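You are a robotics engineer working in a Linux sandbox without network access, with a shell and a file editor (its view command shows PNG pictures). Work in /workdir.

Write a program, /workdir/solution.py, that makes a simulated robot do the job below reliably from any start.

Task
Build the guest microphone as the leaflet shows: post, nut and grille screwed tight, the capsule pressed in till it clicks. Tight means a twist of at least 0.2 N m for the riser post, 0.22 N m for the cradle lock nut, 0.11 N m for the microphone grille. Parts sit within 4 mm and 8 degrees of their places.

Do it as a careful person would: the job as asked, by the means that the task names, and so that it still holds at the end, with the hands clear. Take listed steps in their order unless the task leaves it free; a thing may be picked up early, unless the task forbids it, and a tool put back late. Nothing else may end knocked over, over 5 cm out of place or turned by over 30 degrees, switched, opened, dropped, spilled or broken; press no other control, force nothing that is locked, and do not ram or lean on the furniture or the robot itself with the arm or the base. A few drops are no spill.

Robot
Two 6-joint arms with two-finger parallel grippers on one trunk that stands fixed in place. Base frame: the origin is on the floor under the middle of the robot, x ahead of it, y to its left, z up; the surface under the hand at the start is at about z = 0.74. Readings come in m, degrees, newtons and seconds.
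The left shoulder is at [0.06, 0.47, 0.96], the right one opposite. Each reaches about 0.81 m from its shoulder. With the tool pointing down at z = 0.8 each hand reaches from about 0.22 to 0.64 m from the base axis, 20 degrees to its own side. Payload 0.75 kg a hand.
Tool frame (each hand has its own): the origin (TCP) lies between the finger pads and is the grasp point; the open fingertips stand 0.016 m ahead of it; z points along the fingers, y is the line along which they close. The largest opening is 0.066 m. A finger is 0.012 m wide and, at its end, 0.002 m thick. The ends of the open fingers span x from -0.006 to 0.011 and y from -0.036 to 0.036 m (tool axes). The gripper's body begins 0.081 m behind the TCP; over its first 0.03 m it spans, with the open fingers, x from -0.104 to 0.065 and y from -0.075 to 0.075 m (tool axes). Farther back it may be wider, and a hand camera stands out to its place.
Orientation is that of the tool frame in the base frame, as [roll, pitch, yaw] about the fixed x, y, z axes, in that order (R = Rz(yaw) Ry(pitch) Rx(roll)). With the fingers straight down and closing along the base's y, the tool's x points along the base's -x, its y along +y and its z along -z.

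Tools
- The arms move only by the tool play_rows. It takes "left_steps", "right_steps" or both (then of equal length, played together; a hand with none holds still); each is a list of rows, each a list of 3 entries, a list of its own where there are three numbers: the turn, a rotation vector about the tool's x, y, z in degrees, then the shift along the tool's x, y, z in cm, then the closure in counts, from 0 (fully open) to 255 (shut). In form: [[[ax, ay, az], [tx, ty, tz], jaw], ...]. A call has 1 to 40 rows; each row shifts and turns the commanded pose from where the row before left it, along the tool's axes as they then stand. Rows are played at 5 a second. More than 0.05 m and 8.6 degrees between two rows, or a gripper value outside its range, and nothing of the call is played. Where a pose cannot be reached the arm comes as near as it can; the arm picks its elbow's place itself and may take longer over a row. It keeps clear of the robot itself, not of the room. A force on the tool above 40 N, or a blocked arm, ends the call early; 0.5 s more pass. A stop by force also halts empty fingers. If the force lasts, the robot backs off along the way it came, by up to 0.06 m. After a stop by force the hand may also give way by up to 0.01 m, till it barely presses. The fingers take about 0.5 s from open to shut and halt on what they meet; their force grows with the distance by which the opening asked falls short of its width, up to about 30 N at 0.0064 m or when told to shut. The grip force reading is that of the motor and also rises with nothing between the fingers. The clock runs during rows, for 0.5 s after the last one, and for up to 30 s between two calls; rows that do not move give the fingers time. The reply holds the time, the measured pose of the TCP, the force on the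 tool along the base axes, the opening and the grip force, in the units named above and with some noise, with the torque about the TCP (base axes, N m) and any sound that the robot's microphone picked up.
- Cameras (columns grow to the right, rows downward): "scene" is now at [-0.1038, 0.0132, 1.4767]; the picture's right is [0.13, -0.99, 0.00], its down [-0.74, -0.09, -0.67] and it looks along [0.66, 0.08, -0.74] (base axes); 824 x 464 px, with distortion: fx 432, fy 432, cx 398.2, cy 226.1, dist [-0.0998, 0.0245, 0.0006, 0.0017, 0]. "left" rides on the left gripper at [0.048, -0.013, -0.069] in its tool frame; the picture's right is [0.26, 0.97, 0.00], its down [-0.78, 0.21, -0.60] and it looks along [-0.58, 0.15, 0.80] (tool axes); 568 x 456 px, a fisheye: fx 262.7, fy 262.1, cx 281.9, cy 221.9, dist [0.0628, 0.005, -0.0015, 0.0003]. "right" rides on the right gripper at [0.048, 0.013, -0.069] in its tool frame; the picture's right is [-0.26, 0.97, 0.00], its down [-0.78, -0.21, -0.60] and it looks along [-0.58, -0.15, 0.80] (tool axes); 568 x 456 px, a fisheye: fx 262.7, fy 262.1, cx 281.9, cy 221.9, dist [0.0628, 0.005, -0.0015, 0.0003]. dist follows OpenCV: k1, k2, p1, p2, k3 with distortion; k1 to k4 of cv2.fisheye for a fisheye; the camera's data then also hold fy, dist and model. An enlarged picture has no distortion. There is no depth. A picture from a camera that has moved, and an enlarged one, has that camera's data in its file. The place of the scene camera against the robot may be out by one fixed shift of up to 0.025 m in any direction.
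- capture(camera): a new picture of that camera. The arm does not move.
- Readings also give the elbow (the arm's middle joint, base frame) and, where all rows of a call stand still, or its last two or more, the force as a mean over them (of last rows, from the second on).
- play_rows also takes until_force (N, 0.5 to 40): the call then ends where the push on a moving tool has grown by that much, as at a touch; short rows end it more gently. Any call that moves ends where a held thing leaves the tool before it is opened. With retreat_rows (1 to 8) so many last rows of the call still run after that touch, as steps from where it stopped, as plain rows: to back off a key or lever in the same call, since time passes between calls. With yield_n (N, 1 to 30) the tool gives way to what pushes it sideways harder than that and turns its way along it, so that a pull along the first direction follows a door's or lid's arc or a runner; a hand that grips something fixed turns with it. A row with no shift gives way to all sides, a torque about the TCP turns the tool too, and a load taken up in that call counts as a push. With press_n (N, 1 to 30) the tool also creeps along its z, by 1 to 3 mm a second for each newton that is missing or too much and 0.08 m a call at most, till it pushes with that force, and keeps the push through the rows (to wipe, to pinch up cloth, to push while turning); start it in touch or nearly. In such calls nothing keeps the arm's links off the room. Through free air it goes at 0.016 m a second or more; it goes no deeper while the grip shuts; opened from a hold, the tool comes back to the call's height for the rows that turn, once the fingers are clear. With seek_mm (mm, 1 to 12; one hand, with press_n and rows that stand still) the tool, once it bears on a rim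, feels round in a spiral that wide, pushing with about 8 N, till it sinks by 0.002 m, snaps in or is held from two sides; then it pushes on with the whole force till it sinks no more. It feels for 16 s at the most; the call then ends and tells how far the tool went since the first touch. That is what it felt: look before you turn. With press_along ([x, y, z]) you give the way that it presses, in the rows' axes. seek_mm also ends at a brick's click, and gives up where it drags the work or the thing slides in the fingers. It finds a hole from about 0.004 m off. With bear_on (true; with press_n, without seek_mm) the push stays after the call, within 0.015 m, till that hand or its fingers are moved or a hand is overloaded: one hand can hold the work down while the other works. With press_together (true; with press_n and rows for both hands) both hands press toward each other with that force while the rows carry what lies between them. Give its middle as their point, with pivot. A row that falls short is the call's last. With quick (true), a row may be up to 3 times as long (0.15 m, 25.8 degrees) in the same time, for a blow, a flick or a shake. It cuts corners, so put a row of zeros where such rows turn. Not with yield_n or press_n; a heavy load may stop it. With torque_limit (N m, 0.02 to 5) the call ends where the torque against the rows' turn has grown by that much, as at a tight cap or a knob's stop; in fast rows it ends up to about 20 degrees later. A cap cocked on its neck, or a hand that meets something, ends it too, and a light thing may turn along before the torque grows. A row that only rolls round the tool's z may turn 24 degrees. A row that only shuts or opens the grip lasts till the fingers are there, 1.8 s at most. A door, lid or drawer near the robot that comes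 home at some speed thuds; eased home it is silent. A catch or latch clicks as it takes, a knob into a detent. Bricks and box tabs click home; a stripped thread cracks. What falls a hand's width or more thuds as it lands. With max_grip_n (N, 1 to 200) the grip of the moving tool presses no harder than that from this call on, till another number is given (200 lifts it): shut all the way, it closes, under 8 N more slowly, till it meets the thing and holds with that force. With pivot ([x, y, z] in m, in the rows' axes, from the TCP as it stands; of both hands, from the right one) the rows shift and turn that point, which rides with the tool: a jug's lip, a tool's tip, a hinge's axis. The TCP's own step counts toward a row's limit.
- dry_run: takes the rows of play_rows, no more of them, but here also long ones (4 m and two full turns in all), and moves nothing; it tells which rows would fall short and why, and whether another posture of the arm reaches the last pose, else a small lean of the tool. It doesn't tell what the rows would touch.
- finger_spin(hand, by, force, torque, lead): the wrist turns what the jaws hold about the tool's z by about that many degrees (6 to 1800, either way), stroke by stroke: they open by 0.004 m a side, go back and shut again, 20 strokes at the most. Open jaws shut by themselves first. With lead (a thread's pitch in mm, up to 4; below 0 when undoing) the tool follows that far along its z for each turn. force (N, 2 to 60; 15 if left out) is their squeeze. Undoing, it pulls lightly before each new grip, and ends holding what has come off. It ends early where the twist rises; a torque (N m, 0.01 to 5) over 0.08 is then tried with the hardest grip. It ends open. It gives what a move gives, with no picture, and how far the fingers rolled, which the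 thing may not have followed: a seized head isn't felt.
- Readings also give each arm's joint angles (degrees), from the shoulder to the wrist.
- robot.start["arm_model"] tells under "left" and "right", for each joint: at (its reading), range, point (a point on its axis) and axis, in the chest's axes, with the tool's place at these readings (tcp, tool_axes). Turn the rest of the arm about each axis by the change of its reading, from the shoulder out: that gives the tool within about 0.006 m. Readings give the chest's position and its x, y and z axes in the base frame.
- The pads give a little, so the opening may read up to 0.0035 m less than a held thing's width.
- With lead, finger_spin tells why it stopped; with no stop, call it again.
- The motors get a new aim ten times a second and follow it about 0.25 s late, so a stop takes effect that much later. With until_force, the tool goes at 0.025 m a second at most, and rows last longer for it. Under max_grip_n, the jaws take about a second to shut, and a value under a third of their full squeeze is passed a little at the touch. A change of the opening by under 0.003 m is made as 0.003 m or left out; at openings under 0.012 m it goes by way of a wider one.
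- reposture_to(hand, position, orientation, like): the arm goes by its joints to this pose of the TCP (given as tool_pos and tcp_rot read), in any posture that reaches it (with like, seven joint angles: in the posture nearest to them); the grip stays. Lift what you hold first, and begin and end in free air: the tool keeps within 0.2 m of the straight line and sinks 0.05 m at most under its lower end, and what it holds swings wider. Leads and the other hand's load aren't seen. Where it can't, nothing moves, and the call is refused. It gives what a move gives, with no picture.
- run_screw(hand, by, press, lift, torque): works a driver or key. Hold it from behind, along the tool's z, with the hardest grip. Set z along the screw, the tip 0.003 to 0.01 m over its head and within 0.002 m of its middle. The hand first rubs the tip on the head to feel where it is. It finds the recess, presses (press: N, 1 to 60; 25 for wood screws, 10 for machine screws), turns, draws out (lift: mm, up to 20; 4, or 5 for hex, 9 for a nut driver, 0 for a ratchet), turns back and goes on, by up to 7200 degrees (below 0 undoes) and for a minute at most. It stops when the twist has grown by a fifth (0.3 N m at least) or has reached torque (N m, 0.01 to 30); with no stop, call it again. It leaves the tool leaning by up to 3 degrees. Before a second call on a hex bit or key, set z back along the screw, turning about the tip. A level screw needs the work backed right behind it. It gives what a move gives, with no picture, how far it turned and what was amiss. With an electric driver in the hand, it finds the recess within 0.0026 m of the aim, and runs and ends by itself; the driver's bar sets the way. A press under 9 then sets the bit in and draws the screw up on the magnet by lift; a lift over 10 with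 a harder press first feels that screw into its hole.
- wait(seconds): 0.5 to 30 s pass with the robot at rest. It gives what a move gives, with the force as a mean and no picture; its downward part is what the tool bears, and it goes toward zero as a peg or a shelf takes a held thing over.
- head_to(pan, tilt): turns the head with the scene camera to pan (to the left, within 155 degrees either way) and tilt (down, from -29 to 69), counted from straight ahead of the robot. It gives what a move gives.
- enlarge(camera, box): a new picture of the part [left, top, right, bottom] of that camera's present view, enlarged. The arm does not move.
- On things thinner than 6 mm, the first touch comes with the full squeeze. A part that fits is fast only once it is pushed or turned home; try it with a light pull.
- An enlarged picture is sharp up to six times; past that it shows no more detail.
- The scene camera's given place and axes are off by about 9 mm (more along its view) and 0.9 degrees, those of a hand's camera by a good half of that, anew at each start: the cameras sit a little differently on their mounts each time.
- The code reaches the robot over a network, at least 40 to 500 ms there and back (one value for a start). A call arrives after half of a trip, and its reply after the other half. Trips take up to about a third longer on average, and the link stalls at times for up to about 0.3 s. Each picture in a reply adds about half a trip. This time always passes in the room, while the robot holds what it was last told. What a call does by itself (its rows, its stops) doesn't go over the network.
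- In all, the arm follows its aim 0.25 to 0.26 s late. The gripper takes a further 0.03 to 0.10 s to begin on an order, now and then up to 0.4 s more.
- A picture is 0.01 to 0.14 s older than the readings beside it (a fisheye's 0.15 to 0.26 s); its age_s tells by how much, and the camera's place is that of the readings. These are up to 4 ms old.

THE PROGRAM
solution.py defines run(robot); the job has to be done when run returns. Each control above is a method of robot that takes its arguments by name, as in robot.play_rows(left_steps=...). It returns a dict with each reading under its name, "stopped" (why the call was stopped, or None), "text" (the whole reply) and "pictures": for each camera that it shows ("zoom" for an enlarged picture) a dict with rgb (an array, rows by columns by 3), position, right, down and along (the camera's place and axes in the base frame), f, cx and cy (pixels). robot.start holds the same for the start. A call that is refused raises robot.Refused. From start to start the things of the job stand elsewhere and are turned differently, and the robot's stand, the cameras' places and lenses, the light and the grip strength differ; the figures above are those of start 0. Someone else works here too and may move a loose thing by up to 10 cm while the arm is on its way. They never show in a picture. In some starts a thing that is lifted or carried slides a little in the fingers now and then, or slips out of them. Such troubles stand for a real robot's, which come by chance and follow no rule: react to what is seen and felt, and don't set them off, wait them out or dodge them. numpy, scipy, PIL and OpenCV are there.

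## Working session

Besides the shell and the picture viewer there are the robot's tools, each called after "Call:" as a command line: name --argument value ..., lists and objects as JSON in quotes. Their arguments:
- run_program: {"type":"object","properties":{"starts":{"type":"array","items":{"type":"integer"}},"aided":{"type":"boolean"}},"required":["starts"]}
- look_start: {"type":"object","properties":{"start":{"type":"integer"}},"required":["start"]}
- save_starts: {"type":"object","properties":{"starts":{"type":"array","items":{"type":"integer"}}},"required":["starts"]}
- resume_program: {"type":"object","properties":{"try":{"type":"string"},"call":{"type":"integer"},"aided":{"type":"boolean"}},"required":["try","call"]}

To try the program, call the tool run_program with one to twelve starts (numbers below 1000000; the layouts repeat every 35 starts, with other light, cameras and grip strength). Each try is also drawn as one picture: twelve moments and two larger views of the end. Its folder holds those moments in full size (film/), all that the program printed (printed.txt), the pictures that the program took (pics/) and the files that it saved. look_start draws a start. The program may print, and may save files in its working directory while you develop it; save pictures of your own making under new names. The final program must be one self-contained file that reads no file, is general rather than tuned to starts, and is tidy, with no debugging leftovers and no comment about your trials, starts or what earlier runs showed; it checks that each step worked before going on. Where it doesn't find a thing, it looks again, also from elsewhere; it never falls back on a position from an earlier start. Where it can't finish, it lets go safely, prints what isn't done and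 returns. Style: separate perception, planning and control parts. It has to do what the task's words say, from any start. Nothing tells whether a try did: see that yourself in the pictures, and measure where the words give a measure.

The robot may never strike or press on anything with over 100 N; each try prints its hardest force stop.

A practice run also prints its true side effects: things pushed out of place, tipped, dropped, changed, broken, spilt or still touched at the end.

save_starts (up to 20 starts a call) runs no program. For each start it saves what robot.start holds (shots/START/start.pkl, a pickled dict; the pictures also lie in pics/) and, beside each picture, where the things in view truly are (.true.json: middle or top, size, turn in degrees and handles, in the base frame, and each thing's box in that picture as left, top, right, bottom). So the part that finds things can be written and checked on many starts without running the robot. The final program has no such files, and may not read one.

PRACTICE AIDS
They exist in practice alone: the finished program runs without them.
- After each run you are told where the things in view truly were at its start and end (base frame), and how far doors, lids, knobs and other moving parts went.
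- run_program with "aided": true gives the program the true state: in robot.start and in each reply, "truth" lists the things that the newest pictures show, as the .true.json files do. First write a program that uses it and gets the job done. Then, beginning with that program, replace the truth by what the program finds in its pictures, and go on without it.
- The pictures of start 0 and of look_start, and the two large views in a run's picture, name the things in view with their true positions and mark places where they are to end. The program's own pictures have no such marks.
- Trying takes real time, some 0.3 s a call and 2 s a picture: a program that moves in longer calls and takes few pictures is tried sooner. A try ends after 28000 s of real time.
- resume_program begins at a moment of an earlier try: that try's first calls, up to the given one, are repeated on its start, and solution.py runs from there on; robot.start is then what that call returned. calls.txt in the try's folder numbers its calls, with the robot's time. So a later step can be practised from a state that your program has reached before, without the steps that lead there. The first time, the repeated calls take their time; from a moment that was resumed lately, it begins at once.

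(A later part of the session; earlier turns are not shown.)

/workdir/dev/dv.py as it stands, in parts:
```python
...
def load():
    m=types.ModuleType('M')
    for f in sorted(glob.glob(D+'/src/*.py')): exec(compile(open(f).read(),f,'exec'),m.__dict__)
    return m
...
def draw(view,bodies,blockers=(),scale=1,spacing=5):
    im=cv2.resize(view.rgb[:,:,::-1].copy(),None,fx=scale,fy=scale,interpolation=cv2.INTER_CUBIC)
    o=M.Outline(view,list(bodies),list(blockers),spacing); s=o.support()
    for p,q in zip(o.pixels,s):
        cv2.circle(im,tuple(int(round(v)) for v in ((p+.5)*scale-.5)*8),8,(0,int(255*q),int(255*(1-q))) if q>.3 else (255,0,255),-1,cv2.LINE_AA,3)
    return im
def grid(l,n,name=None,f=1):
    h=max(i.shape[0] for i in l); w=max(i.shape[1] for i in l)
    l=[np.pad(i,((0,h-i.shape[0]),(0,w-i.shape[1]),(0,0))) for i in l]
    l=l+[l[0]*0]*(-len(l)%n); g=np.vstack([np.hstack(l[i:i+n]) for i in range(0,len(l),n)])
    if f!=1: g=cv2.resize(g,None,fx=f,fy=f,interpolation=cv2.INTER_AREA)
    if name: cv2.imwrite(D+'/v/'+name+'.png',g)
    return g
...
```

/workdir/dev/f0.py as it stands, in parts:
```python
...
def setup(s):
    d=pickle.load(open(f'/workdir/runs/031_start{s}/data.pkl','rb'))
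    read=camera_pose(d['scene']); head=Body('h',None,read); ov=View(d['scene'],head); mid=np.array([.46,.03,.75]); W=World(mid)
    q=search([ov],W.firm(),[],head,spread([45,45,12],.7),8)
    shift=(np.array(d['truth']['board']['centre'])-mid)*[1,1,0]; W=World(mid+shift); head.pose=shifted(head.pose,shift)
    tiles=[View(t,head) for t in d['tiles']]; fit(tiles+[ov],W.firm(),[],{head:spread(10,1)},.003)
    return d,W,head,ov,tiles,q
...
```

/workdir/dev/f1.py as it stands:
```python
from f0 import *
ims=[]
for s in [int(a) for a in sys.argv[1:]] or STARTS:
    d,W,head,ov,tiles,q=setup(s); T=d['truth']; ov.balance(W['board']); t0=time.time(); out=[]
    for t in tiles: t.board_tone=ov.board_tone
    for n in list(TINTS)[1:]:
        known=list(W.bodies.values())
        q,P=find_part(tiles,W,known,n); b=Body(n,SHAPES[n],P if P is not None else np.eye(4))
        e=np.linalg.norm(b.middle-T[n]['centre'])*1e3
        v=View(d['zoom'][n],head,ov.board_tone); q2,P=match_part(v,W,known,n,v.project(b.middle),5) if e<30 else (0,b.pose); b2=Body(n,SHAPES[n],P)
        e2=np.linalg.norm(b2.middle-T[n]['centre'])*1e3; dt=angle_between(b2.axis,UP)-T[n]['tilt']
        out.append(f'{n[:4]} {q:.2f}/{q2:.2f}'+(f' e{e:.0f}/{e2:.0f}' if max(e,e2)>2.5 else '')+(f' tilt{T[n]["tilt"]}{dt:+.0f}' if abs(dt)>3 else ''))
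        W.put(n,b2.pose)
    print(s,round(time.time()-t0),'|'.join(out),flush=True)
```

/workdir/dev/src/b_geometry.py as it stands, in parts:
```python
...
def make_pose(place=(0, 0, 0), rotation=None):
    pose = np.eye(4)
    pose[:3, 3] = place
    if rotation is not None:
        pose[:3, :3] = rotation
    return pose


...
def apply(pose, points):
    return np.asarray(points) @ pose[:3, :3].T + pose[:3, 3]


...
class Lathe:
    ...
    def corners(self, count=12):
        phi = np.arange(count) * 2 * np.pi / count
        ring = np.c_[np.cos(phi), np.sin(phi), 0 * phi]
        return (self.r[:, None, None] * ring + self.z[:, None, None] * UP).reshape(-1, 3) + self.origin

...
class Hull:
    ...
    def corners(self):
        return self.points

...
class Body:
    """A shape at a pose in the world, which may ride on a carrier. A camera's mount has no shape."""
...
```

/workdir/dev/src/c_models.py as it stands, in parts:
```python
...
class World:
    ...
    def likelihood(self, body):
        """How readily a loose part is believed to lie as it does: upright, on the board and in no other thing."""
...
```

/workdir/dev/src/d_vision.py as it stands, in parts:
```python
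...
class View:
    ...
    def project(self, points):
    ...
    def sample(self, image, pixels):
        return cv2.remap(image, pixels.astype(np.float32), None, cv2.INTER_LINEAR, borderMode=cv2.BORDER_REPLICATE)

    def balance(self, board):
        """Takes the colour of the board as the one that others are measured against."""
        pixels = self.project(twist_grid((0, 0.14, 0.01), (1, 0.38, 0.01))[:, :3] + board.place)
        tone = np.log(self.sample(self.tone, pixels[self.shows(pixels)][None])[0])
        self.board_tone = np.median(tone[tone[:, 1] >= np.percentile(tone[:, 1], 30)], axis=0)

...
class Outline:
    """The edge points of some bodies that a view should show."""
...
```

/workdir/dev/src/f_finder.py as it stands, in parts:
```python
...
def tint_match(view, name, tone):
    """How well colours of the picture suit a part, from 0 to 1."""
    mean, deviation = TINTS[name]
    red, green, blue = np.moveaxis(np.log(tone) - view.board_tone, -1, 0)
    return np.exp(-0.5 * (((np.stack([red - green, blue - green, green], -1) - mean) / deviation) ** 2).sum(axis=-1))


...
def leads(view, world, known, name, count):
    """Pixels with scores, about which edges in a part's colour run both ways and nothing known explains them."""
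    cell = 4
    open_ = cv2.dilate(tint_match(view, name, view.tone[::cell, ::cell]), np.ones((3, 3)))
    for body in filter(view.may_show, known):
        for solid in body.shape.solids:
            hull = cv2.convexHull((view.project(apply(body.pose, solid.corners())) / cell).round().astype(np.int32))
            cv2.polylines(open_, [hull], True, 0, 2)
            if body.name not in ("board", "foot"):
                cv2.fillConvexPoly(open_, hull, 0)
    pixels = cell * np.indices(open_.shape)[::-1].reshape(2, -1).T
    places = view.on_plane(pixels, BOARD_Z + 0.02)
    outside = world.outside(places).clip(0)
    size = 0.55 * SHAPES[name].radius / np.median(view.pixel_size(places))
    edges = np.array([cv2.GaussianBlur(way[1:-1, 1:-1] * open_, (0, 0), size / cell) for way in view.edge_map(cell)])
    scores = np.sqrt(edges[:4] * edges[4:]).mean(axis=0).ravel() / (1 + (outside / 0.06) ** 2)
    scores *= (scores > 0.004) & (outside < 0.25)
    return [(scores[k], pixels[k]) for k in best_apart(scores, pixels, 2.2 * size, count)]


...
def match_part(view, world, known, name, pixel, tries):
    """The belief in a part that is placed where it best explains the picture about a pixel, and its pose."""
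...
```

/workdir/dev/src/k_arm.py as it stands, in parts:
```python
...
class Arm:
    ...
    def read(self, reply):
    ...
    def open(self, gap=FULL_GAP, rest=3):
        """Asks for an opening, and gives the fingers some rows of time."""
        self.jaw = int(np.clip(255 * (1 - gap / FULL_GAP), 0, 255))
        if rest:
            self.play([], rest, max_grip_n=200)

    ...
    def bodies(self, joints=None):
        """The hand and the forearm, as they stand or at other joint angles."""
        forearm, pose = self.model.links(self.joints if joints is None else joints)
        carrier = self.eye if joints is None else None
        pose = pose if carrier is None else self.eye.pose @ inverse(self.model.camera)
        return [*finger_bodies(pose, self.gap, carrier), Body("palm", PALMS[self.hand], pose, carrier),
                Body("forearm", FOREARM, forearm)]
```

View /workdir/start0/pics/000_scene.png

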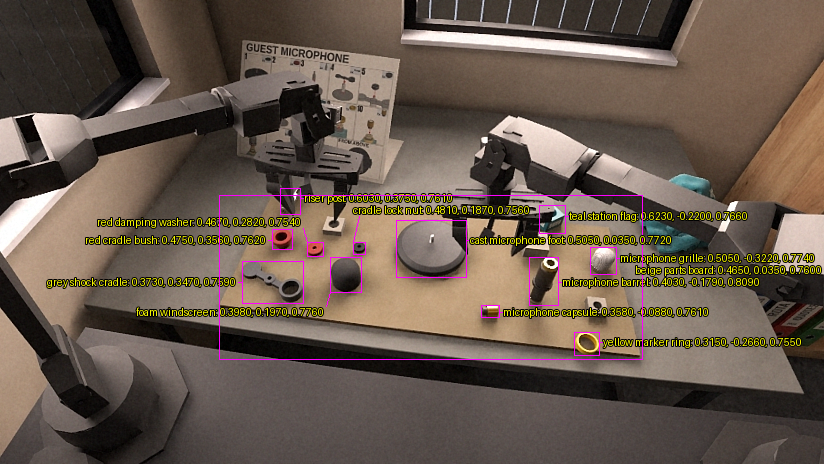

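```bash
cd /workdir/dev; export OPENBLAS_NUM_THREADS=1
sed -i 's/W.firm()/W.others()/g' f0.py
sed -i 's/for n in list(TINTS)\[1:\]:/for n in list(TINTS):/' f1.py
sed -i 's/spread(\[45,45,12\],.7),8)/spread([45,45,12],.7),12)/' f0.py
(timeout 500 python f1.py 0 3 4 5 6 7 > o1 2>&1 &) ; timeout 500 python f1.py 10 13 14 16 19 36 > o2 2>&1; sleep 5; cat o1 o2
```

```text
0 16 foot 0.84/0.78|flag 0.92/0.90|bush 0.88/0.86|wash 0.88/0.86|ring 0.91/0.92|crad 0.80/0.80|barr 0.85/0.84|caps 0.70/0.83|wind 0.92/0.90|gril 0.81/0.73|nut 0.90/0.81|post 0.76/0.79
3 15 foot 0.75/0.71|flag 0.88/0.92|bush 0.89/0.90|wash 0.91/0.91|ring 0.82/0.84|crad 0.80/0.80|barr 0.86/0.84|caps 0.68/0.67|wind 0.89/0.87|gril 0.85/0.81|nut 0.89/0.86|post 0.73/0.76
4 18 foot 0.73/0.74|flag 0.93/0.94|bush 0.89/0.89|wash 0.84/0.86|ring 0.84/0.89|crad 0.77/0.80|barr 0.83/0.85|caps 0.80/0.85|wind 0.89/0.90|gril 0.69/0.65 e8/1|nut 0.88/0.84|post 0.49/0.66
5 23 foot 0.76/0.75|flag 0.94/0.93|bush 0.85/0.86|wash 0.85/0.86|ring 0.80/0.87|crad 0.76/0.76|barr 0.72/0.84 e16/1|caps 0.66/0.67|wind 0.81/0.81 e2/3 tilt0+5|gril 0.79/0.72|nut 0.88/0.84|post 0.60/0.72
6 17 foot 0.74/0.68|flag 0.80/0.79|bush 0.83/0.85|wash 0.86/0.84|ring 0.91/0.93|crad 0.79/0.78|barr 0.79/0.78|caps 0.65/0.76|wind 0.89/0.86|gril 0.72/0.69|nut 0.84/0.81|post 0.55/0.59
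10 18 foot 0.73/0.71|flag 0.89/0.87|bush 0.85/0.87|wash 0.87/0.86|ring 0.93/0.94|crad 0.76/0.77|barr 0.79/0.80|caps 0.75/0.80|wind 0.92/0.92|gril 0.78/0.75|nut 0.87/0.83|post 0.67/0.64
13 14 foot 0.87/0.82|flag 0.91/0.93|bush 0.90/0.89|wash 0.87/0.88|ring 0.81/0.88|crad 0.81/0.83|barr 0.81/0.81|caps 0.77/0.83|wind 0.92/0.89|gril 0.82/0.74|nut 0.88/0.86|post 0.74/0.72
14 15 foot 0.81/0.75|flag 0.87/0.91|bush 0.87/0.87|wash 0.88/0.85|ring 0.84/0.89|crad 0.81/0.80|barr 0.84/0.86|caps 0.65/0.68|wind 0.86/0.84|gril 0.73/0.72|nut 0.86/0.82|post 0.57/0.67
16 17 foot 0.72/0.70|flag 0.85/0.82|bush 0.63/0.62|wash 0.88/0.89|ring 0.91/0.92|crad 0.84/0.82|barr 0.40/0.00 e354/354 tilt0+45|caps 0.82/0.87|wind 0.91/0.89 tilt0+4|gril 0.76/0.68|nut 0.86/0.81|post 0.50/0.68
19 15 foot 0.87/0.85|flag 0.95/0.93|bush 0.89/0.92|wash 0.86/0.88|ring 0.91/0.94|crad 0.85/0.85|barr 0.85/0.84|caps 0.69/0.78|wind 0.91/0.89|gril 0.65/0.64 e9/1|nut 0.87/0.82|post 0.77/0.74
36 17 foot 0.87/0.84|flag 0.93/0.90|bush 0.91/0.90|wash 0.89/0.88|ring 0.90/0.90|crad 0.83/0.85|barr 0.85/0.84|caps 0.67/0.79|wind 0.89/0.87 tilt14-4|gril 0.83/0.80|nut 0.91/0.86|post 0.67/0.70
```

```bash
cd /workdir/dev; export OPENBLAS_NUM_THREADS=1; cat o1 | tail -1
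cat > f2.py <<'E'
from f0 import *
G=pickle.load(open('f0.pkl','rb')); ims=[]
for s,n in ((16,'barrel'),(5,'barrel')):
    d,W,head,ov,tiles,q=setup(s); T=d['truth']; ov.balance(W['board']); print(T[n])
    for t in tiles: t.board_tone=ov.board_tone
    W.put('foot',make_pose(np.r_[T['foot']['centre'][:2],.75]))
    for m in list(TINTS)[1:]:
        if m==n: break
        W.put(m,[x[2] for x in G[m] if x[0]==s][0])
    known=list(W.bodies.values())
    for v in tiles:
        L=leads(v,W,known,n,6); R=[match_part(v,W,known,n,px,3) for _,px in L]; im=draw(v,[Body(n,SHAPES[n],P) for q,P in R],[])
        for i,(sc,px) in enumerate(L): cv2.putText(im,f'{i}:{R[i][0]:.2f} {sc:.3f}',(int(px[0])-5,int(px[1])+5),0,.5,(0,255,255),1)
        cv2.putText(im,f'{s} {n}',(5,20),0,.7,(255,255,255),2); ims.append(im)
grid(ims,2,'a')
E
python f2.py
```

```text
7 14 foot 0.86/0.84|flag 0.95/0.95|bush 0.89/0.89|wash 0.83/0.85|ring 0.91/0.93|crad 0.81/0.80|barr 0.76/0.77|caps 0.77/0.85|wind 0.88/0.88|gril 0.42/0.00 e593/593 tilt0+137|nut 0.82/0.79|post 0.40/0.00 e712/712
{'name': 'microphone barrel', 'centre': [0.486, -0.215, 0.809], 'size': [0.037, 0.037, 0.118], 'yaw': 149.0, 'tilt': 0, 'foot_top_z': [0.75, 0.868]}
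{'name': 'microphone barrel', 'centre': [0.622, 0.064, 0.809], 'size': [0.037, 0.037, 0.118], 'yaw': -145.0, 'tilt': 0, 'foot_top_z': [0.75, 0.868]}
```

View /workdir/dev/v/a.png

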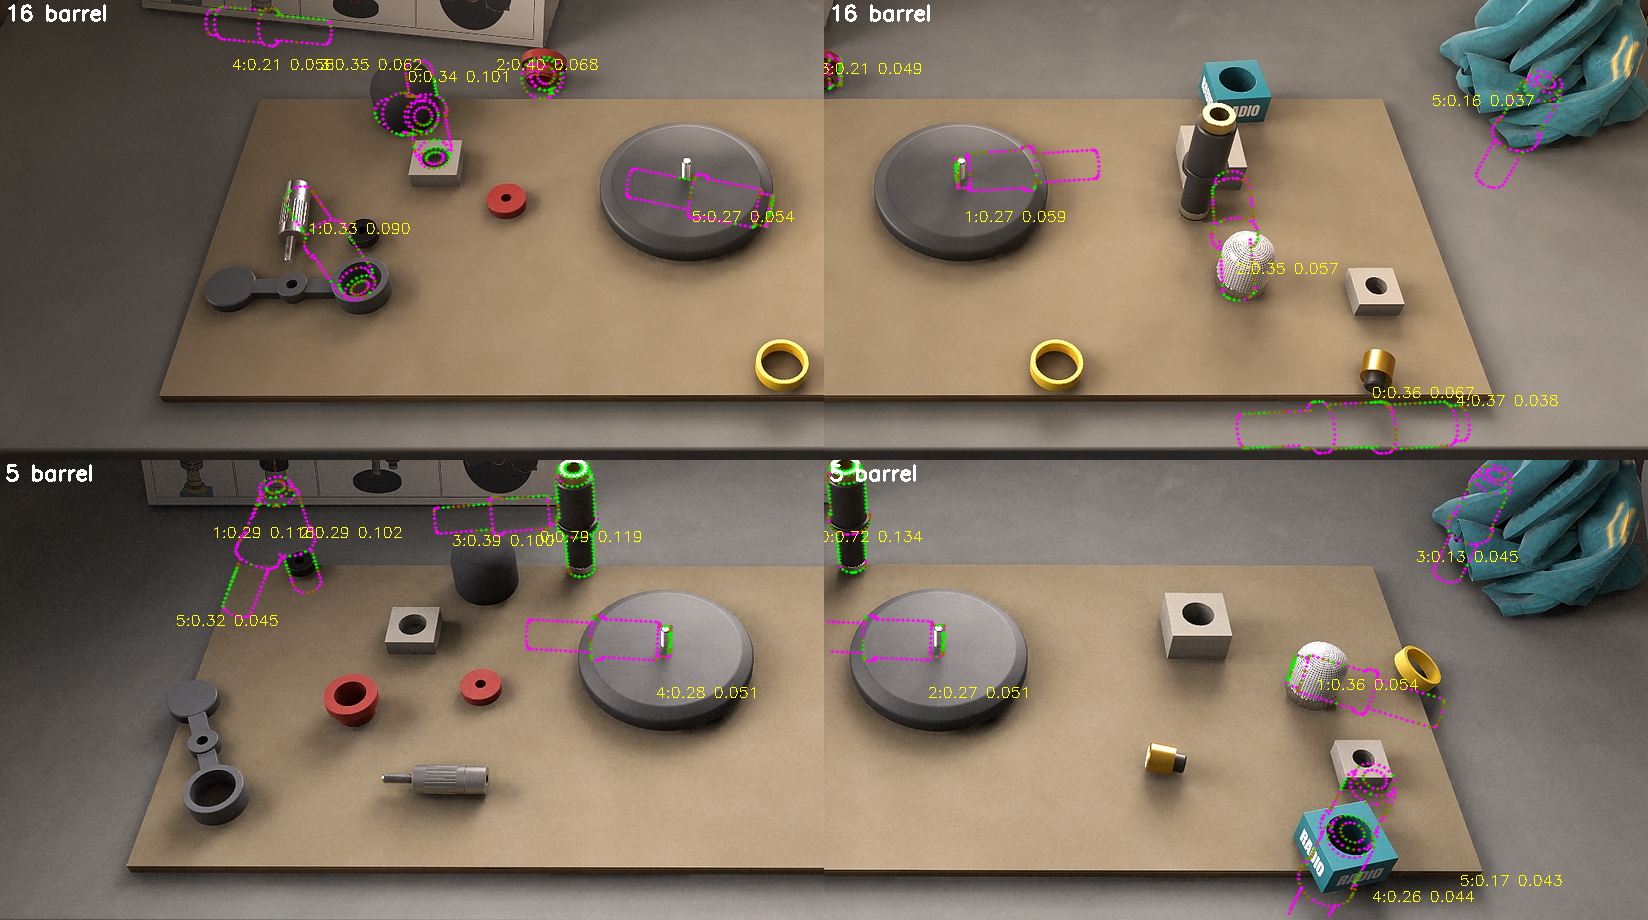

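```bash
cd /workdir/dev; export OPENBLAS_NUM_THREADS=1
python - <<'E'
import re
f='src/f_finder.py'; s=open(f).read()
old=s[s.index("    for body in filter(view.may_show, known):\n        for solid"):s.index("    pixels = cell * np.indices")]
new='''    unknown = np.ones_like(open_)
    for body in filter(view.may_show, known):
        for solid in body.shape.solids if body.name not in ("board", "foot") else ():
            hull = cv2.convexHull((view.project(apply(body.pose, solid.corners())) / cell).round().astype(np.int32))
            cv2.fillConvexPoly(unknown, hull, 0.7 if body.name in FIXTURES else 0.3)
    for pixel in Outline(view, known, [], cell).pixels:
        cv2.circle(unknown, (pixel / cell).round().astype(int).tolist(), 1, 0, -1)
    open_ *= unknown
'''
open(f,'w').write(s.replace(old,new))
s=open('f1.py').read().replace("        W.put(n,b2.pose)","        if q2>LIKELY: W.put(n,b2.pose)")
open('f1.py','w').write(s)
E
(timeout 500 python f1.py 0 3 4 5 6 7 > o1 2>&1 &) ; timeout 500 python f1.py 10 13 14 16 19 36 > o2 2>&1; sleep 15; cat o1 o2 | python -c "
import sys,re
for l in sys.stdin:
    p=l.strip().split('|'); print(p[0].split()[:2],[x for x in p if ' e' in x or 'tilt' in x or min(map(float,re.findall(r'\d\.\d\d',x)or[0]))<.6])"
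```

```text
['0', '17'] []
['3', '15'] []
['4', '22'] ['gril 0.69/0.65 e8/1', 'post 0.49/0.66']
['5', '23'] ['barr 0.72/0.84 e16/1', 'wind 0.81/0.81 e2/3 tilt0+5']
['6', '19'] ['post 0.55/0.59']
['7', '16'] ['gril 0.42/0.00 e593/593 tilt0+137']
['10', '20'] []
['13', '13'] []
['14', '18'] ['post 0.57/0.67']
['16', '19'] ['barr 0.40/0.00 e354/354 tilt0+45', 'wind 0.91/0.89 tilt0+4', 'post 0.50/0.68']
['19', '17'] ['gril 0.65/0.64 e9/1']
['36', '19'] ['wind 0.89/0.87 tilt14-4']
```

```bash
cd /workdir/dev; export OPENBLAS_NUM_THREADS=1
cat > f2.py <<'E'
from f0 import *
G=pickle.load(open('f0.pkl','rb')); ims=[]
for s,n in ((16,'barrel'),):
    d,W,head,ov,tiles,q=setup(s); T=d['truth']; ov.balance(W['board'])
    for t in tiles: t.board_tone=ov.board_tone
    W.put('foot',make_pose(np.r_[T['foot']['centre'][:2],.75]))
    for m in list(TINTS)[1:]:
        if m==n: break
        W.put(m,[x[2] for x in G[m] if x[0]==s][0])
    known=list(W.bodies.values()); v=tiles[1]
    px=v.project(np.array(T[n]['centre'])); print(px, match_part(v,W,known,n,px,3)[0])
    for v in tiles: print([(round(s,3),p) for s,p in leads(v,W,known,n,8)])
    b=Body(n,SHAPES[n],[x[2] for x in G[n] if x[0]==s][0]); pp=v.project(apply(b.pose,b.shape.cloud)); c=np.log(v.sample(v.tone,pp[None])[0])-v.board_tone
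    print(np.percentile(np.c_[c[:,0]-c[:,1],c[:,2]-c[:,1],c[:,1]],[15,50,85],axis=0).T, tint_match(v,n,v.sample(v.tone,pp[None])[0]).mean(), W.likelihood(b))
E
python f2.py
```

```text
[381.08 164.82] 0.8164044577464771
[(np.float64(0.102), array([412,  76])), (np.float64(0.091), array([312, 228])), (np.float64(0.069), array([500,  64])), (np.float64(0.062), array([324,  64])), (np.float64(0.056), array([236,  64])), (np.float64(0.043), array([144, 404])), (np.float64(0.043), array([684, 212])), (np.float64(0.041), array([400, 228]))]
[(np.float64(0.065), array([552, 392])), (np.float64(0.057), array([416, 268])), (np.float64(0.053), array([ 0, 68])), (np.float64(0.046), array([132, 212])), (np.float64(0.044), array([384, 184])), (np.float64(0.037), array([636, 404])), (np.float64(0.036), array([612, 100])), (np.float64(0.024), array([216, 212]))]
[[-0.07 -0.05 -0.  ]
 [ 0.02  0.11  0.15]
 [-1.   -0.72 -0.18]] 0.5903400359634616 1.0
```

```bash
cd /workdir; cat dev/ex.py | head -150; ls runs | tr '\n' ' '
```

```text
from hx import *
globals().update({k:v for k,v in M.__dict__.items() if not k.startswith('__')})
def room_of(S,arm,*skip):
    other=[b for a in S.arms.values() if a is not arm for b in a.bodies()]
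    return Room(S.world,arm,[b for b in S.world.others(*skip) if b is not arm.held]+other)
def travel(S,arm,pose):
    load=Body('load',arm.held.shape,arm.in_hand) if arm.held else None
    path=room_of(S,arm).route(arm.joints,arm.model.joints(pose),arm.gap,load)
    arm.follow(path,rest=2); p('travel',arm.hand,path[-1].round(0),'miss',tw(pose,arm.pose))
SEAT=dict(washer=(0,23.5,44),post=(0,32.5,44),cradle=(0,88.5,113.5),nut=(0,99.5,113.5),bush=(-56,90.5,106.5),barrel=(-56,61.5,115.5),flag=(-56,123.5,179.5),ring=(-56,155.5,179.5),capsule=(-56,170.7,179.5),grille=(-56,169.8,199.7),windscreen=(-56,174,217))
def seat(S,n):
    W=S.world
    if SEAT[n][0]:
        yaw=azimuth(W['cradle'].pose[:3,0]); xy=W['barrel'].middle if 'barrel' in W.built else W['bush'].middle if 'bush' in W.built else apply(W['cradle'].pose,[.056,0,0])
        return make_pose([xy[0],xy[1],.75+SEAT[n][1]*MM],rot_z(yaw))
    return make_pose(S.world['foot'].place+np.array([0,SEAT[n][0],SEAT[n][1]])*MM,rot_z(-90))
def rise(n): return (SEAT[n][2]-SEAT[n][1])*MM+.012
def sync(a):
    if a.held: a.held.pose=a.pose@a.in_hand
def look(S,a,body=None,dev=None,tag='look',reach=.003):
    sync(a); v=S.from_hand(a); e=v.mount.pose; q=S.locate(a,v); p('locate',round(q,2),tw(e,v.mount.pose))
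    if body is not None:
        if body is a.held: v.mount.pose=a.pose@a.model.camera; sync(a)
        b0=body.pose; blk=a.bodies()[:2]+S.world.others('board',body.name)
        fit([v],[body],blk,{body:dev if dev is not None else spread(2,3)},reach); q=quality([v],[body],blk)
        if q<.55:
            b1=body.pose; body.pose=b0; q2=search([v],[body],blk,body,spread([6,6,.5 if body is not a.held else 4],[3,3,6]))
            if q2>q: q=q2
            else: body.pose=b1
        p('  ',body.name,round(q,2),mm(body.place-b0[:3,3]),'tilt',round(angle_between(body.axis,b0[:3,2]),1))
        if body is a.held: a.in_hand=inverse(a.pose)@body.pose
    shot(tag,[v],list(S.world.bodies.values())+a.bodies()[:2],[],1.5); return v
def plan(S,n,goals=None,sides=True):
    t=time.time(); W=S.world; rooms={h:room_of(S,a,n) for h,a in S.arms.items()}
    start=Stand({h:room_of(S,a) for h,a in S.arms.items()},n,W[n].pose)
    goals=[Stand(rooms,n,P,rise(n),c,True) for P,c in goals or [(seat(S,n),0)]]
    g,h=plan_move(start,goals,side_stands(W,rooms,n) if sides else [])
    T=h.stand.pose@h.pose
    p('plan',n,g.arm.hand,round(time.time()-t,1),'final',h.stand.final,mm(h.stand.pose[:3,3]),h.stand.pose[:3,2],'cost',round(g.cost,1),round(h.cost,1),'lean',round(angle_between(g.pose[:3,2],-UP)),'cam',round(T[2,0],1),'at',mm(apply(g.pose,GRIP_POINT)),g.arm.model.joints(T).round(0))
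    return g,h
def pick(S,a,n,g,force=200):
    b=S.world[n]; a.open(g.opening,0); a.gap=g.opening
    travel(S,a,shifted(b.pose@g.pose,HOVER*UP)); look(S,a,b,spread([2,2,.2],[.1,.1,3] if b.axis[2]>.99 else 2),'pre'+n)
    T=b.pose@g.pose; a.glide(shifted(T,.012*UP),learn=.8); a.glide(shifted(T,.004*UP),learn=.6); ok=a.settle(shifted(T,.0003*UP),1*MM,1*MM,GRIP_POINT); p('at',ok,tw(T,a.pose))
    a.shut(force); p('gap',a.gap,a.squeeze,tw(T,a.pose)); a.held=b; a.in_hand=inverse(a.pose)@b.pose
    a.glide(shifted(T,HOVER*UP),rest=2); look(S,a,b,None,'held'+n); p('gap',a.gap,'in hand',tw(inverse(g.pose),a.in_hand))
def hand_for(a,goal,g):
    """hand pose that puts the held part's axis on the goal's, near the planned hand pose"""
    T=goal@g.pose; P=T@a.in_hand
    if a.held.name in('cradle','flag'): return goal@g.pose@(inverse(g.pose)@make_pose((0,0,0),rot_z(np.round(azimuth((g.pose@a.in_hand)[:3,0])/90)*90)))@inverse(a.in_hand)
    T=turned(T,rot_between(P[:3,2],goal[:3,2]),P[:3,3]); return shifted(T,goal[:3,3]-P[:3,3])
def state(a,goal,tag=''):
    sync(a); P=a.pose@a.in_hand
    p(tag,'part',mm(P[:3,3]-goal[:3,3]),'tilt',round(angle_between(P[:3,2],goal[:3,2]),1),'F',a.force,a.gap)
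def hover(S,a,n,g,st):
    top=rise(n)-.012 if st.final else 0; goal=st.pose
    travel(S,a,shifted(hand_for(a,goal,g),(top+.02)*UP)); a.glide(shifted(hand_for(a,goal,g),(top+.009)*UP),learn=.7,rest=2)
    look(S,a,a.held,spread(1.5,2),'hover'+n); T=hand_for(a,goal,g)
    ok=a.settle(shifted(T,(top+.004)*UP),.6*MM,1.5*MM,a.in_hand[:3,3]); state(a,goal,f'hover {ok}'); return T,top
def descend(a,T,goal,z0,z1,step=.003,limit=5):
    z=z0
    for i in range(40):
        z=max(z-(step if z<.012 or i<4 else 2*step),z1); a.glide(shifted(T,z*UP),learn=.5); (z<.004 or a.force[2]>3) and state(a,goal,f'to {z*1e3:.1f}')
        d=(a.pose@a.in_hand)[2,3]-goal[2,3]-z
        if a.force[2]>limit or z<=z1 and d<.0005: break
def release(S,a,g,back=.04):
    sync(a); a.bias=a.bias0.copy(); a.follow([a.joints],learn=0); a.open(g.opening); a.held=None
    T=a.pose; a.glide(shifted(T,.015*UP-T[:3,2]*back),rest=2)
def carry(S,n,force=200,goals=None,sides=True):
    g,h=plan(S,n,goals,sides); a=g.arm; pick(S,a,n,g,force); T,top=hover(S,a,n,h,h.stand); a.bias0=a.bias.copy()
    descend(a,T,h.stand.pose,top+.004,-.004); return a,h
def turn(S,a,n,by,goal,down=2.,steps=1,speed=.7):
    """turn the held part about the goal's axis, pressing lightly"""
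    for k in range(steps):
        P=a.pose@a.in_hand; T=shifted(a.pose,(goal[:3,3]-P[:3,3])*[1,1,0]); T=turned(T,rot_between(P[:3,2],UP),P[:3,3])
        m=max(1,int(abs(by)/steps/4)); path=[a.model.joints(turned(T,rot_z(by/steps*(i+1)/m),goal[:3,3])) for i in range(m)]
        if min(joint_margin(q) for q in path)<0: p('limit'); return False
        a.bias=a.bias0.copy(); a.follow(path,speed,learn=0,push=a.effort(-down*UP,point=P[:3,3]),rest=2)
        state(a,goal,f'turn yaw {azimuth((a.pose@a.in_hand)[:3,0]):.1f}')
    return True
def tru(R,S,n): p('truth',n,mm(np.array(R.truth[n]['centre'])-np.array(R.truth['foot']['centre'])*[1,1,0]-[0,0,.75]),'mid',mm(SHAPES[n].middle),R.truth[n]['yaw'],R.truth[n]['tilt'])

def stroke_range(S,a,n,goal,h,lean,gap,step=5):
    """headings at which the hand can hold the part on its axis"""
    room=room_of(S,a,n); ok=[]
    c=azimuth(goal[:3,3]-shoulder(a.hand))
    for roll in (0,180):
        l=[]
        for d in range(-120,121,step):
            T=leaning(goal[:3,3]+h*UP,c+d,lean,roll)@make_pose(-GRIP_POINT); q=a.model.joints(T)
            l.append((d,joint_margin(q)>2 and room.clearance(q,gap,.01)>.003,q))
        best=[];cur=[]
        for d,o,q in l:
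            if o and (not cur or abs(q-cur[-1][1]).max()<30): cur.append((d,q))
            else: cur=[(d,q)] if o else []
            if len(cur)>len(best): best=list(cur)
        ok.append((best[0][0],best[-1][0]) if best else None)
    return ok
def orbit(goal,h,heading,lean): return leaning(goal[:3,3]+h*UP,heading,lean)@make_pose(-GRIP_POINT)
def axial(a,goal): return (a.moment+np.cross(a.pose[:3,3]-goal[:3,3],a.force))[2]
def tyaw(R,n): t=R.truth[n]; return t['yaw'],t['tilt'],round(t['centre'][2]*1e3-750)
def stroke(R,S,a,n,goal,h,lean,h0,h1,force,width,parts=1,down=0.,log=True):
    c=azimuth(goal[:3,3]-shoulder(a.hand)); cur=azimuth(a.pose[:3,2])-c
    def path(x,y): return [a.model.joints(orbit(goal,h,c+d,lean)) for d in np.linspace(x,y,int(abs(x-y)/5)+2)[1:]]
    a.follow(path(cur,h0),1.,learn=.7); T=orbit(goal,h,c+h0,lean); ok=a.settle(T,1*MM,1.5*MM,GRIP_POINT,3)
    m0=axial(a,goal); a.shut(force); out=[f'{m0:.2f} gap {a.gap*1e3:.1f} {a.squeeze} {tyaw(R,n)}']
    for i in range(parts):
        a.follow(path(h0+(h1-h0)*i/parts,h0+(h1-h0)*(i+1)/parts),.8,learn=0,push=a.effort(-down*UP),rest=2)
        T=orbit(goal,h,c+h0+(h1-h0)*(i+1)/parts,lean); e=tw(T,a.pose)
        out.append(f'| {axial(a,goal):.2f} Mt {a.moment@a.pose[:3,2]:.2f} F{a.force} e{e[:3].round(1)} {e[5]:.1f} {tyaw(R,n)}')
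    a.open(width+.01); p('stroke',*out,'->',tyaw(R,n),f'{axial(a,goal):.2f}',R.last['time_s'])
002_start1 003_start1 004_start1 005_start1 005_start19 005_start4 006_start1 006_start18 006_start2 007_start1 007_start2 008_start2 009_start1 009_start2 010_start1 011_start1 012_start1 013_start1 014_start1 015_start1 016_start1 017_start1 018_start1 019_start1 020_start1 021_start1 022_start1 023_start1 024_start1 025_start1 026_start1 027_start1 028_start1 029_start1 030_start1 031_start0 031_start10 031_start13 031_start14 031_start16 031_start19 031_start3 031_start36 031_start4 031_start5 031_start6 031_start7 
```

```bash
cd /workdir/runs; for r in 022_start1 026_start1; do echo == $r; ls $r | tr '\n' ' '; cut -c1-190 $r/dbg.txt | head -60; done
```

```text
== 022_start1
calls.txt dbg.txt film film.png printed.txt solution.py restored /workdir/runs/021_start1/ck_494_1006.7.pkl 16.40000000000002
([130.0, 50.0, -105.0, -90.0], array([505., -15.]))
True
0 20 12.5 0.02 -0.01 [ 4.7 -5.9 -1. ] 0.0384 [130.0, 50.0, -105.0, -90.0] [505. -15.]
0 12 3.8 -0.02 -0.04 [ 4.  -5.1 -0.5] 0.0384 [130.0, 50.0, -105.0, -90.0] [505. -15.]
0 4 -4.2 0.01 -0.0 [ 1.5 -1.2 -0.7] 0.0384 [130.0, 50.0, -105.0, -90.0] [505. -15.]
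0 -4 -12.0 0.03 -0.02 [-3.4  3.6  0.1] 0.0384 [130.0, 50.0, -105.0, -90.0] [505. -15.]
0 -12 -19.9 0.05 -0.0 [-5.1  4.6  0.1] 0.0384 [130.0, 50.0, -105.0, -90.0] [505. -15.]
0 -20 -27.4 0.03 -0.05 [-4.6  4.3 -0.3] 0.0384 [130.0, 50.0, -105.0, -90.0] [505. -15.]
0 -28 -35.3 0.09 0.02 [-4.8  4.6 -0.5] 0.0384 [130.0, 50.0, -105.0, -90.0] [505. -15.]
True
200 20 15.5 0.18 -0.0 [ 11.1 -12.2   1.7] 0.0233 [127.0, 49.0, -106.0, -90.0] [505. -15.]
200 16 11.3 0.26 0.16 [ 10.8 -12.8   1. ] 0.0233 [124.0, 48.0, -107.0, -90.0] [505. -15.]
200 12 7.5 0.28 0.19 [ 5.5 -7.2  0.1] 0.0233 [120.0, 46.0, -109.0, -90.0] [505. -15.]
200 8 3.8 0.34 0.29 [ 9.4 -9.8  1. ] 0.0233 [117.0, 45.0, -110.0, -90.0] [505. -14.]
200 4 -0.2 0.29 0.32 [ 8.8 -8.6  1.4] 0.0233 [113.0, 44.0, -112.0, -90.0] [505. -14.]
200 0 -3.9 0.41 0.38 [ 7.1 -8.2 -0.9] 0.0233 [110.0, 43.0, -113.0, -90.0] [505. -14.]
200 -4 -7.9 0.47 0.42 [ 3.9 -5.7 -0.1] 0.0233 [106.0, 41.0, -114.0, -91.0] [504. -14.]
200 -8 -12.2 0.56 0.44 [ 0.  -2.2  0.8] 0.0235 [103.0, 40.0, -116.0, -91.0] [504. -14.]
200 -12 -15.5 0.33 0.26 [ 0.1 -2.8  1. ] 0.024 [102.0, 40.0, -116.0, -91.0] [504. -14.]
200 -16 -19.6 0.43 0.38 [-1.7  0.4  1.7] 0.0242 [102.0, 40.0, -117.0, -91.0] [504. -14.]
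200 -20 -23.4 0.36 0.26 [-3.   2.2  2.7] 0.0247 [101.0, 39.0, -117.0, -91.0] [504. -14.]
200 -24 -27.0 0.31 0.23 [-4.3  2.   3. ] 0.0247 [101.0, 39.0, -117.0, -91.0] [504. -14.]
200 -28 -31.4 0.22 0.13 [-3.1  0.9  1.5] 0.0247 [101.0, 39.0, -117.0, -91.0] [504. -14.]
== 026_start1
calls.txt dbg.txt film film.png printed.txt solution.py rep 0 False 12.5 0.0206 ([32.0, -10.0, -90.0], array([504., -15.]))
8.6 0.5 0.25 [ 2.7 -4.7 -2. ] [-0.3  0.4 -0.1 -0.3  0.9  1. ] 0.0202 [32.0, -10.0, -90.0] [504. -15.]
4.5 0.43 0.29 [ 1.4 -3.1  0.5] [-0.2 -0.3 -0.6 -0.2  1.   1. ] 0.0206 [32.0, -10.0, -90.0] [504. -15.]
0.4 0.32 0.2 [ 3.4 -3.  -0.6] [-0.1 -0.4 -0.5 -0.2  0.9  0.8] 0.0211 [32.0, -10.0, -90.0] [504. -15.]
-3.7 0.32 0.22 [ 3.  -3.4 -2.7] [-0.5 -0.1 -0.3 -0.2  0.6  0.4] 0.0211 [32.0, -10.0, -90.0] [504. -15.]
time_s: 707.3
left_tool_pos: [0.506, -0.0052, 0.8023]
left_tcp_rot: [-174.9, 41.5, 135.0]
left_ft_fo ['stopped', 'text', 'time_s', 'chest position', 'chest axes', 'head pan, tilt', 'truth', 'pictures']
rep 1 False 11.5 0.0302 ([31.0, -10.0, -90.0], array([504., -14.]))
7.5 0.22 0.17 [ 2.  -3.3 -0.1] [-0.   0.2 -1.9 -0.3  0.7  0.8] 0.0302 [31.0, -11.0, -90.0] [504. -14.]
3.2 0.18 0.21 [ 3.5 -4.2 -1. ] [ 0.9 -0.6  0.4 -0.7  0.4  0.6] 0.0209 [31.0, -11.0, -91.0] [504. -14.]
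-0.5 0.36 0.16 [ 3.1 -3.5 -2.4] [ 0.7 -0.5  0.3 -0.4  0.3  0.5] 0.0211 [31.0, -11.0, -91.0] [504. -14.]
-3.9 0.29 0.23 [ 2.5 -3.  -4.3] [-0.1 -0.1  0.3 -0.2  0.2  0.9] 0.0214 [31.0, -11.0, -91.0] [504. -14.]
rep 2 False 10.5 0.0199 ([31.0, -11.0, -91.0], array([504., -14.]))
7.1 0.48 0.27 [ 0.7 -2.   0.4] [ 0.5 -0.1 -0.  -0.4  0.7  1.4] 0.0202 [30.0, -11.0, -91.0] [504. -14.]
3.2 0.4 0.2 [ 0.  -0.1  1.4] [ 0.3 -0.1 -0.2 -0.3  0.6  1.4] 0.0206 [30.0, -11.0, -91.0] [504. -14.]
-1.0 0.35 0.28 [ 1.2 -2.   0.5] [ 0.1  0.1 -0.7 -0.1  0.6  1.1] 0.0211 [30.0, -11.0, -91.0] [504. -14.]
-5.1 0.32 0.27 [ 1.6 -2.2 -1.8] [-0.6  0.6 -0.3  0.1  0.5  0.8] 0.0211 [30.0, -11.0, -91.0] [504. -14.]
```

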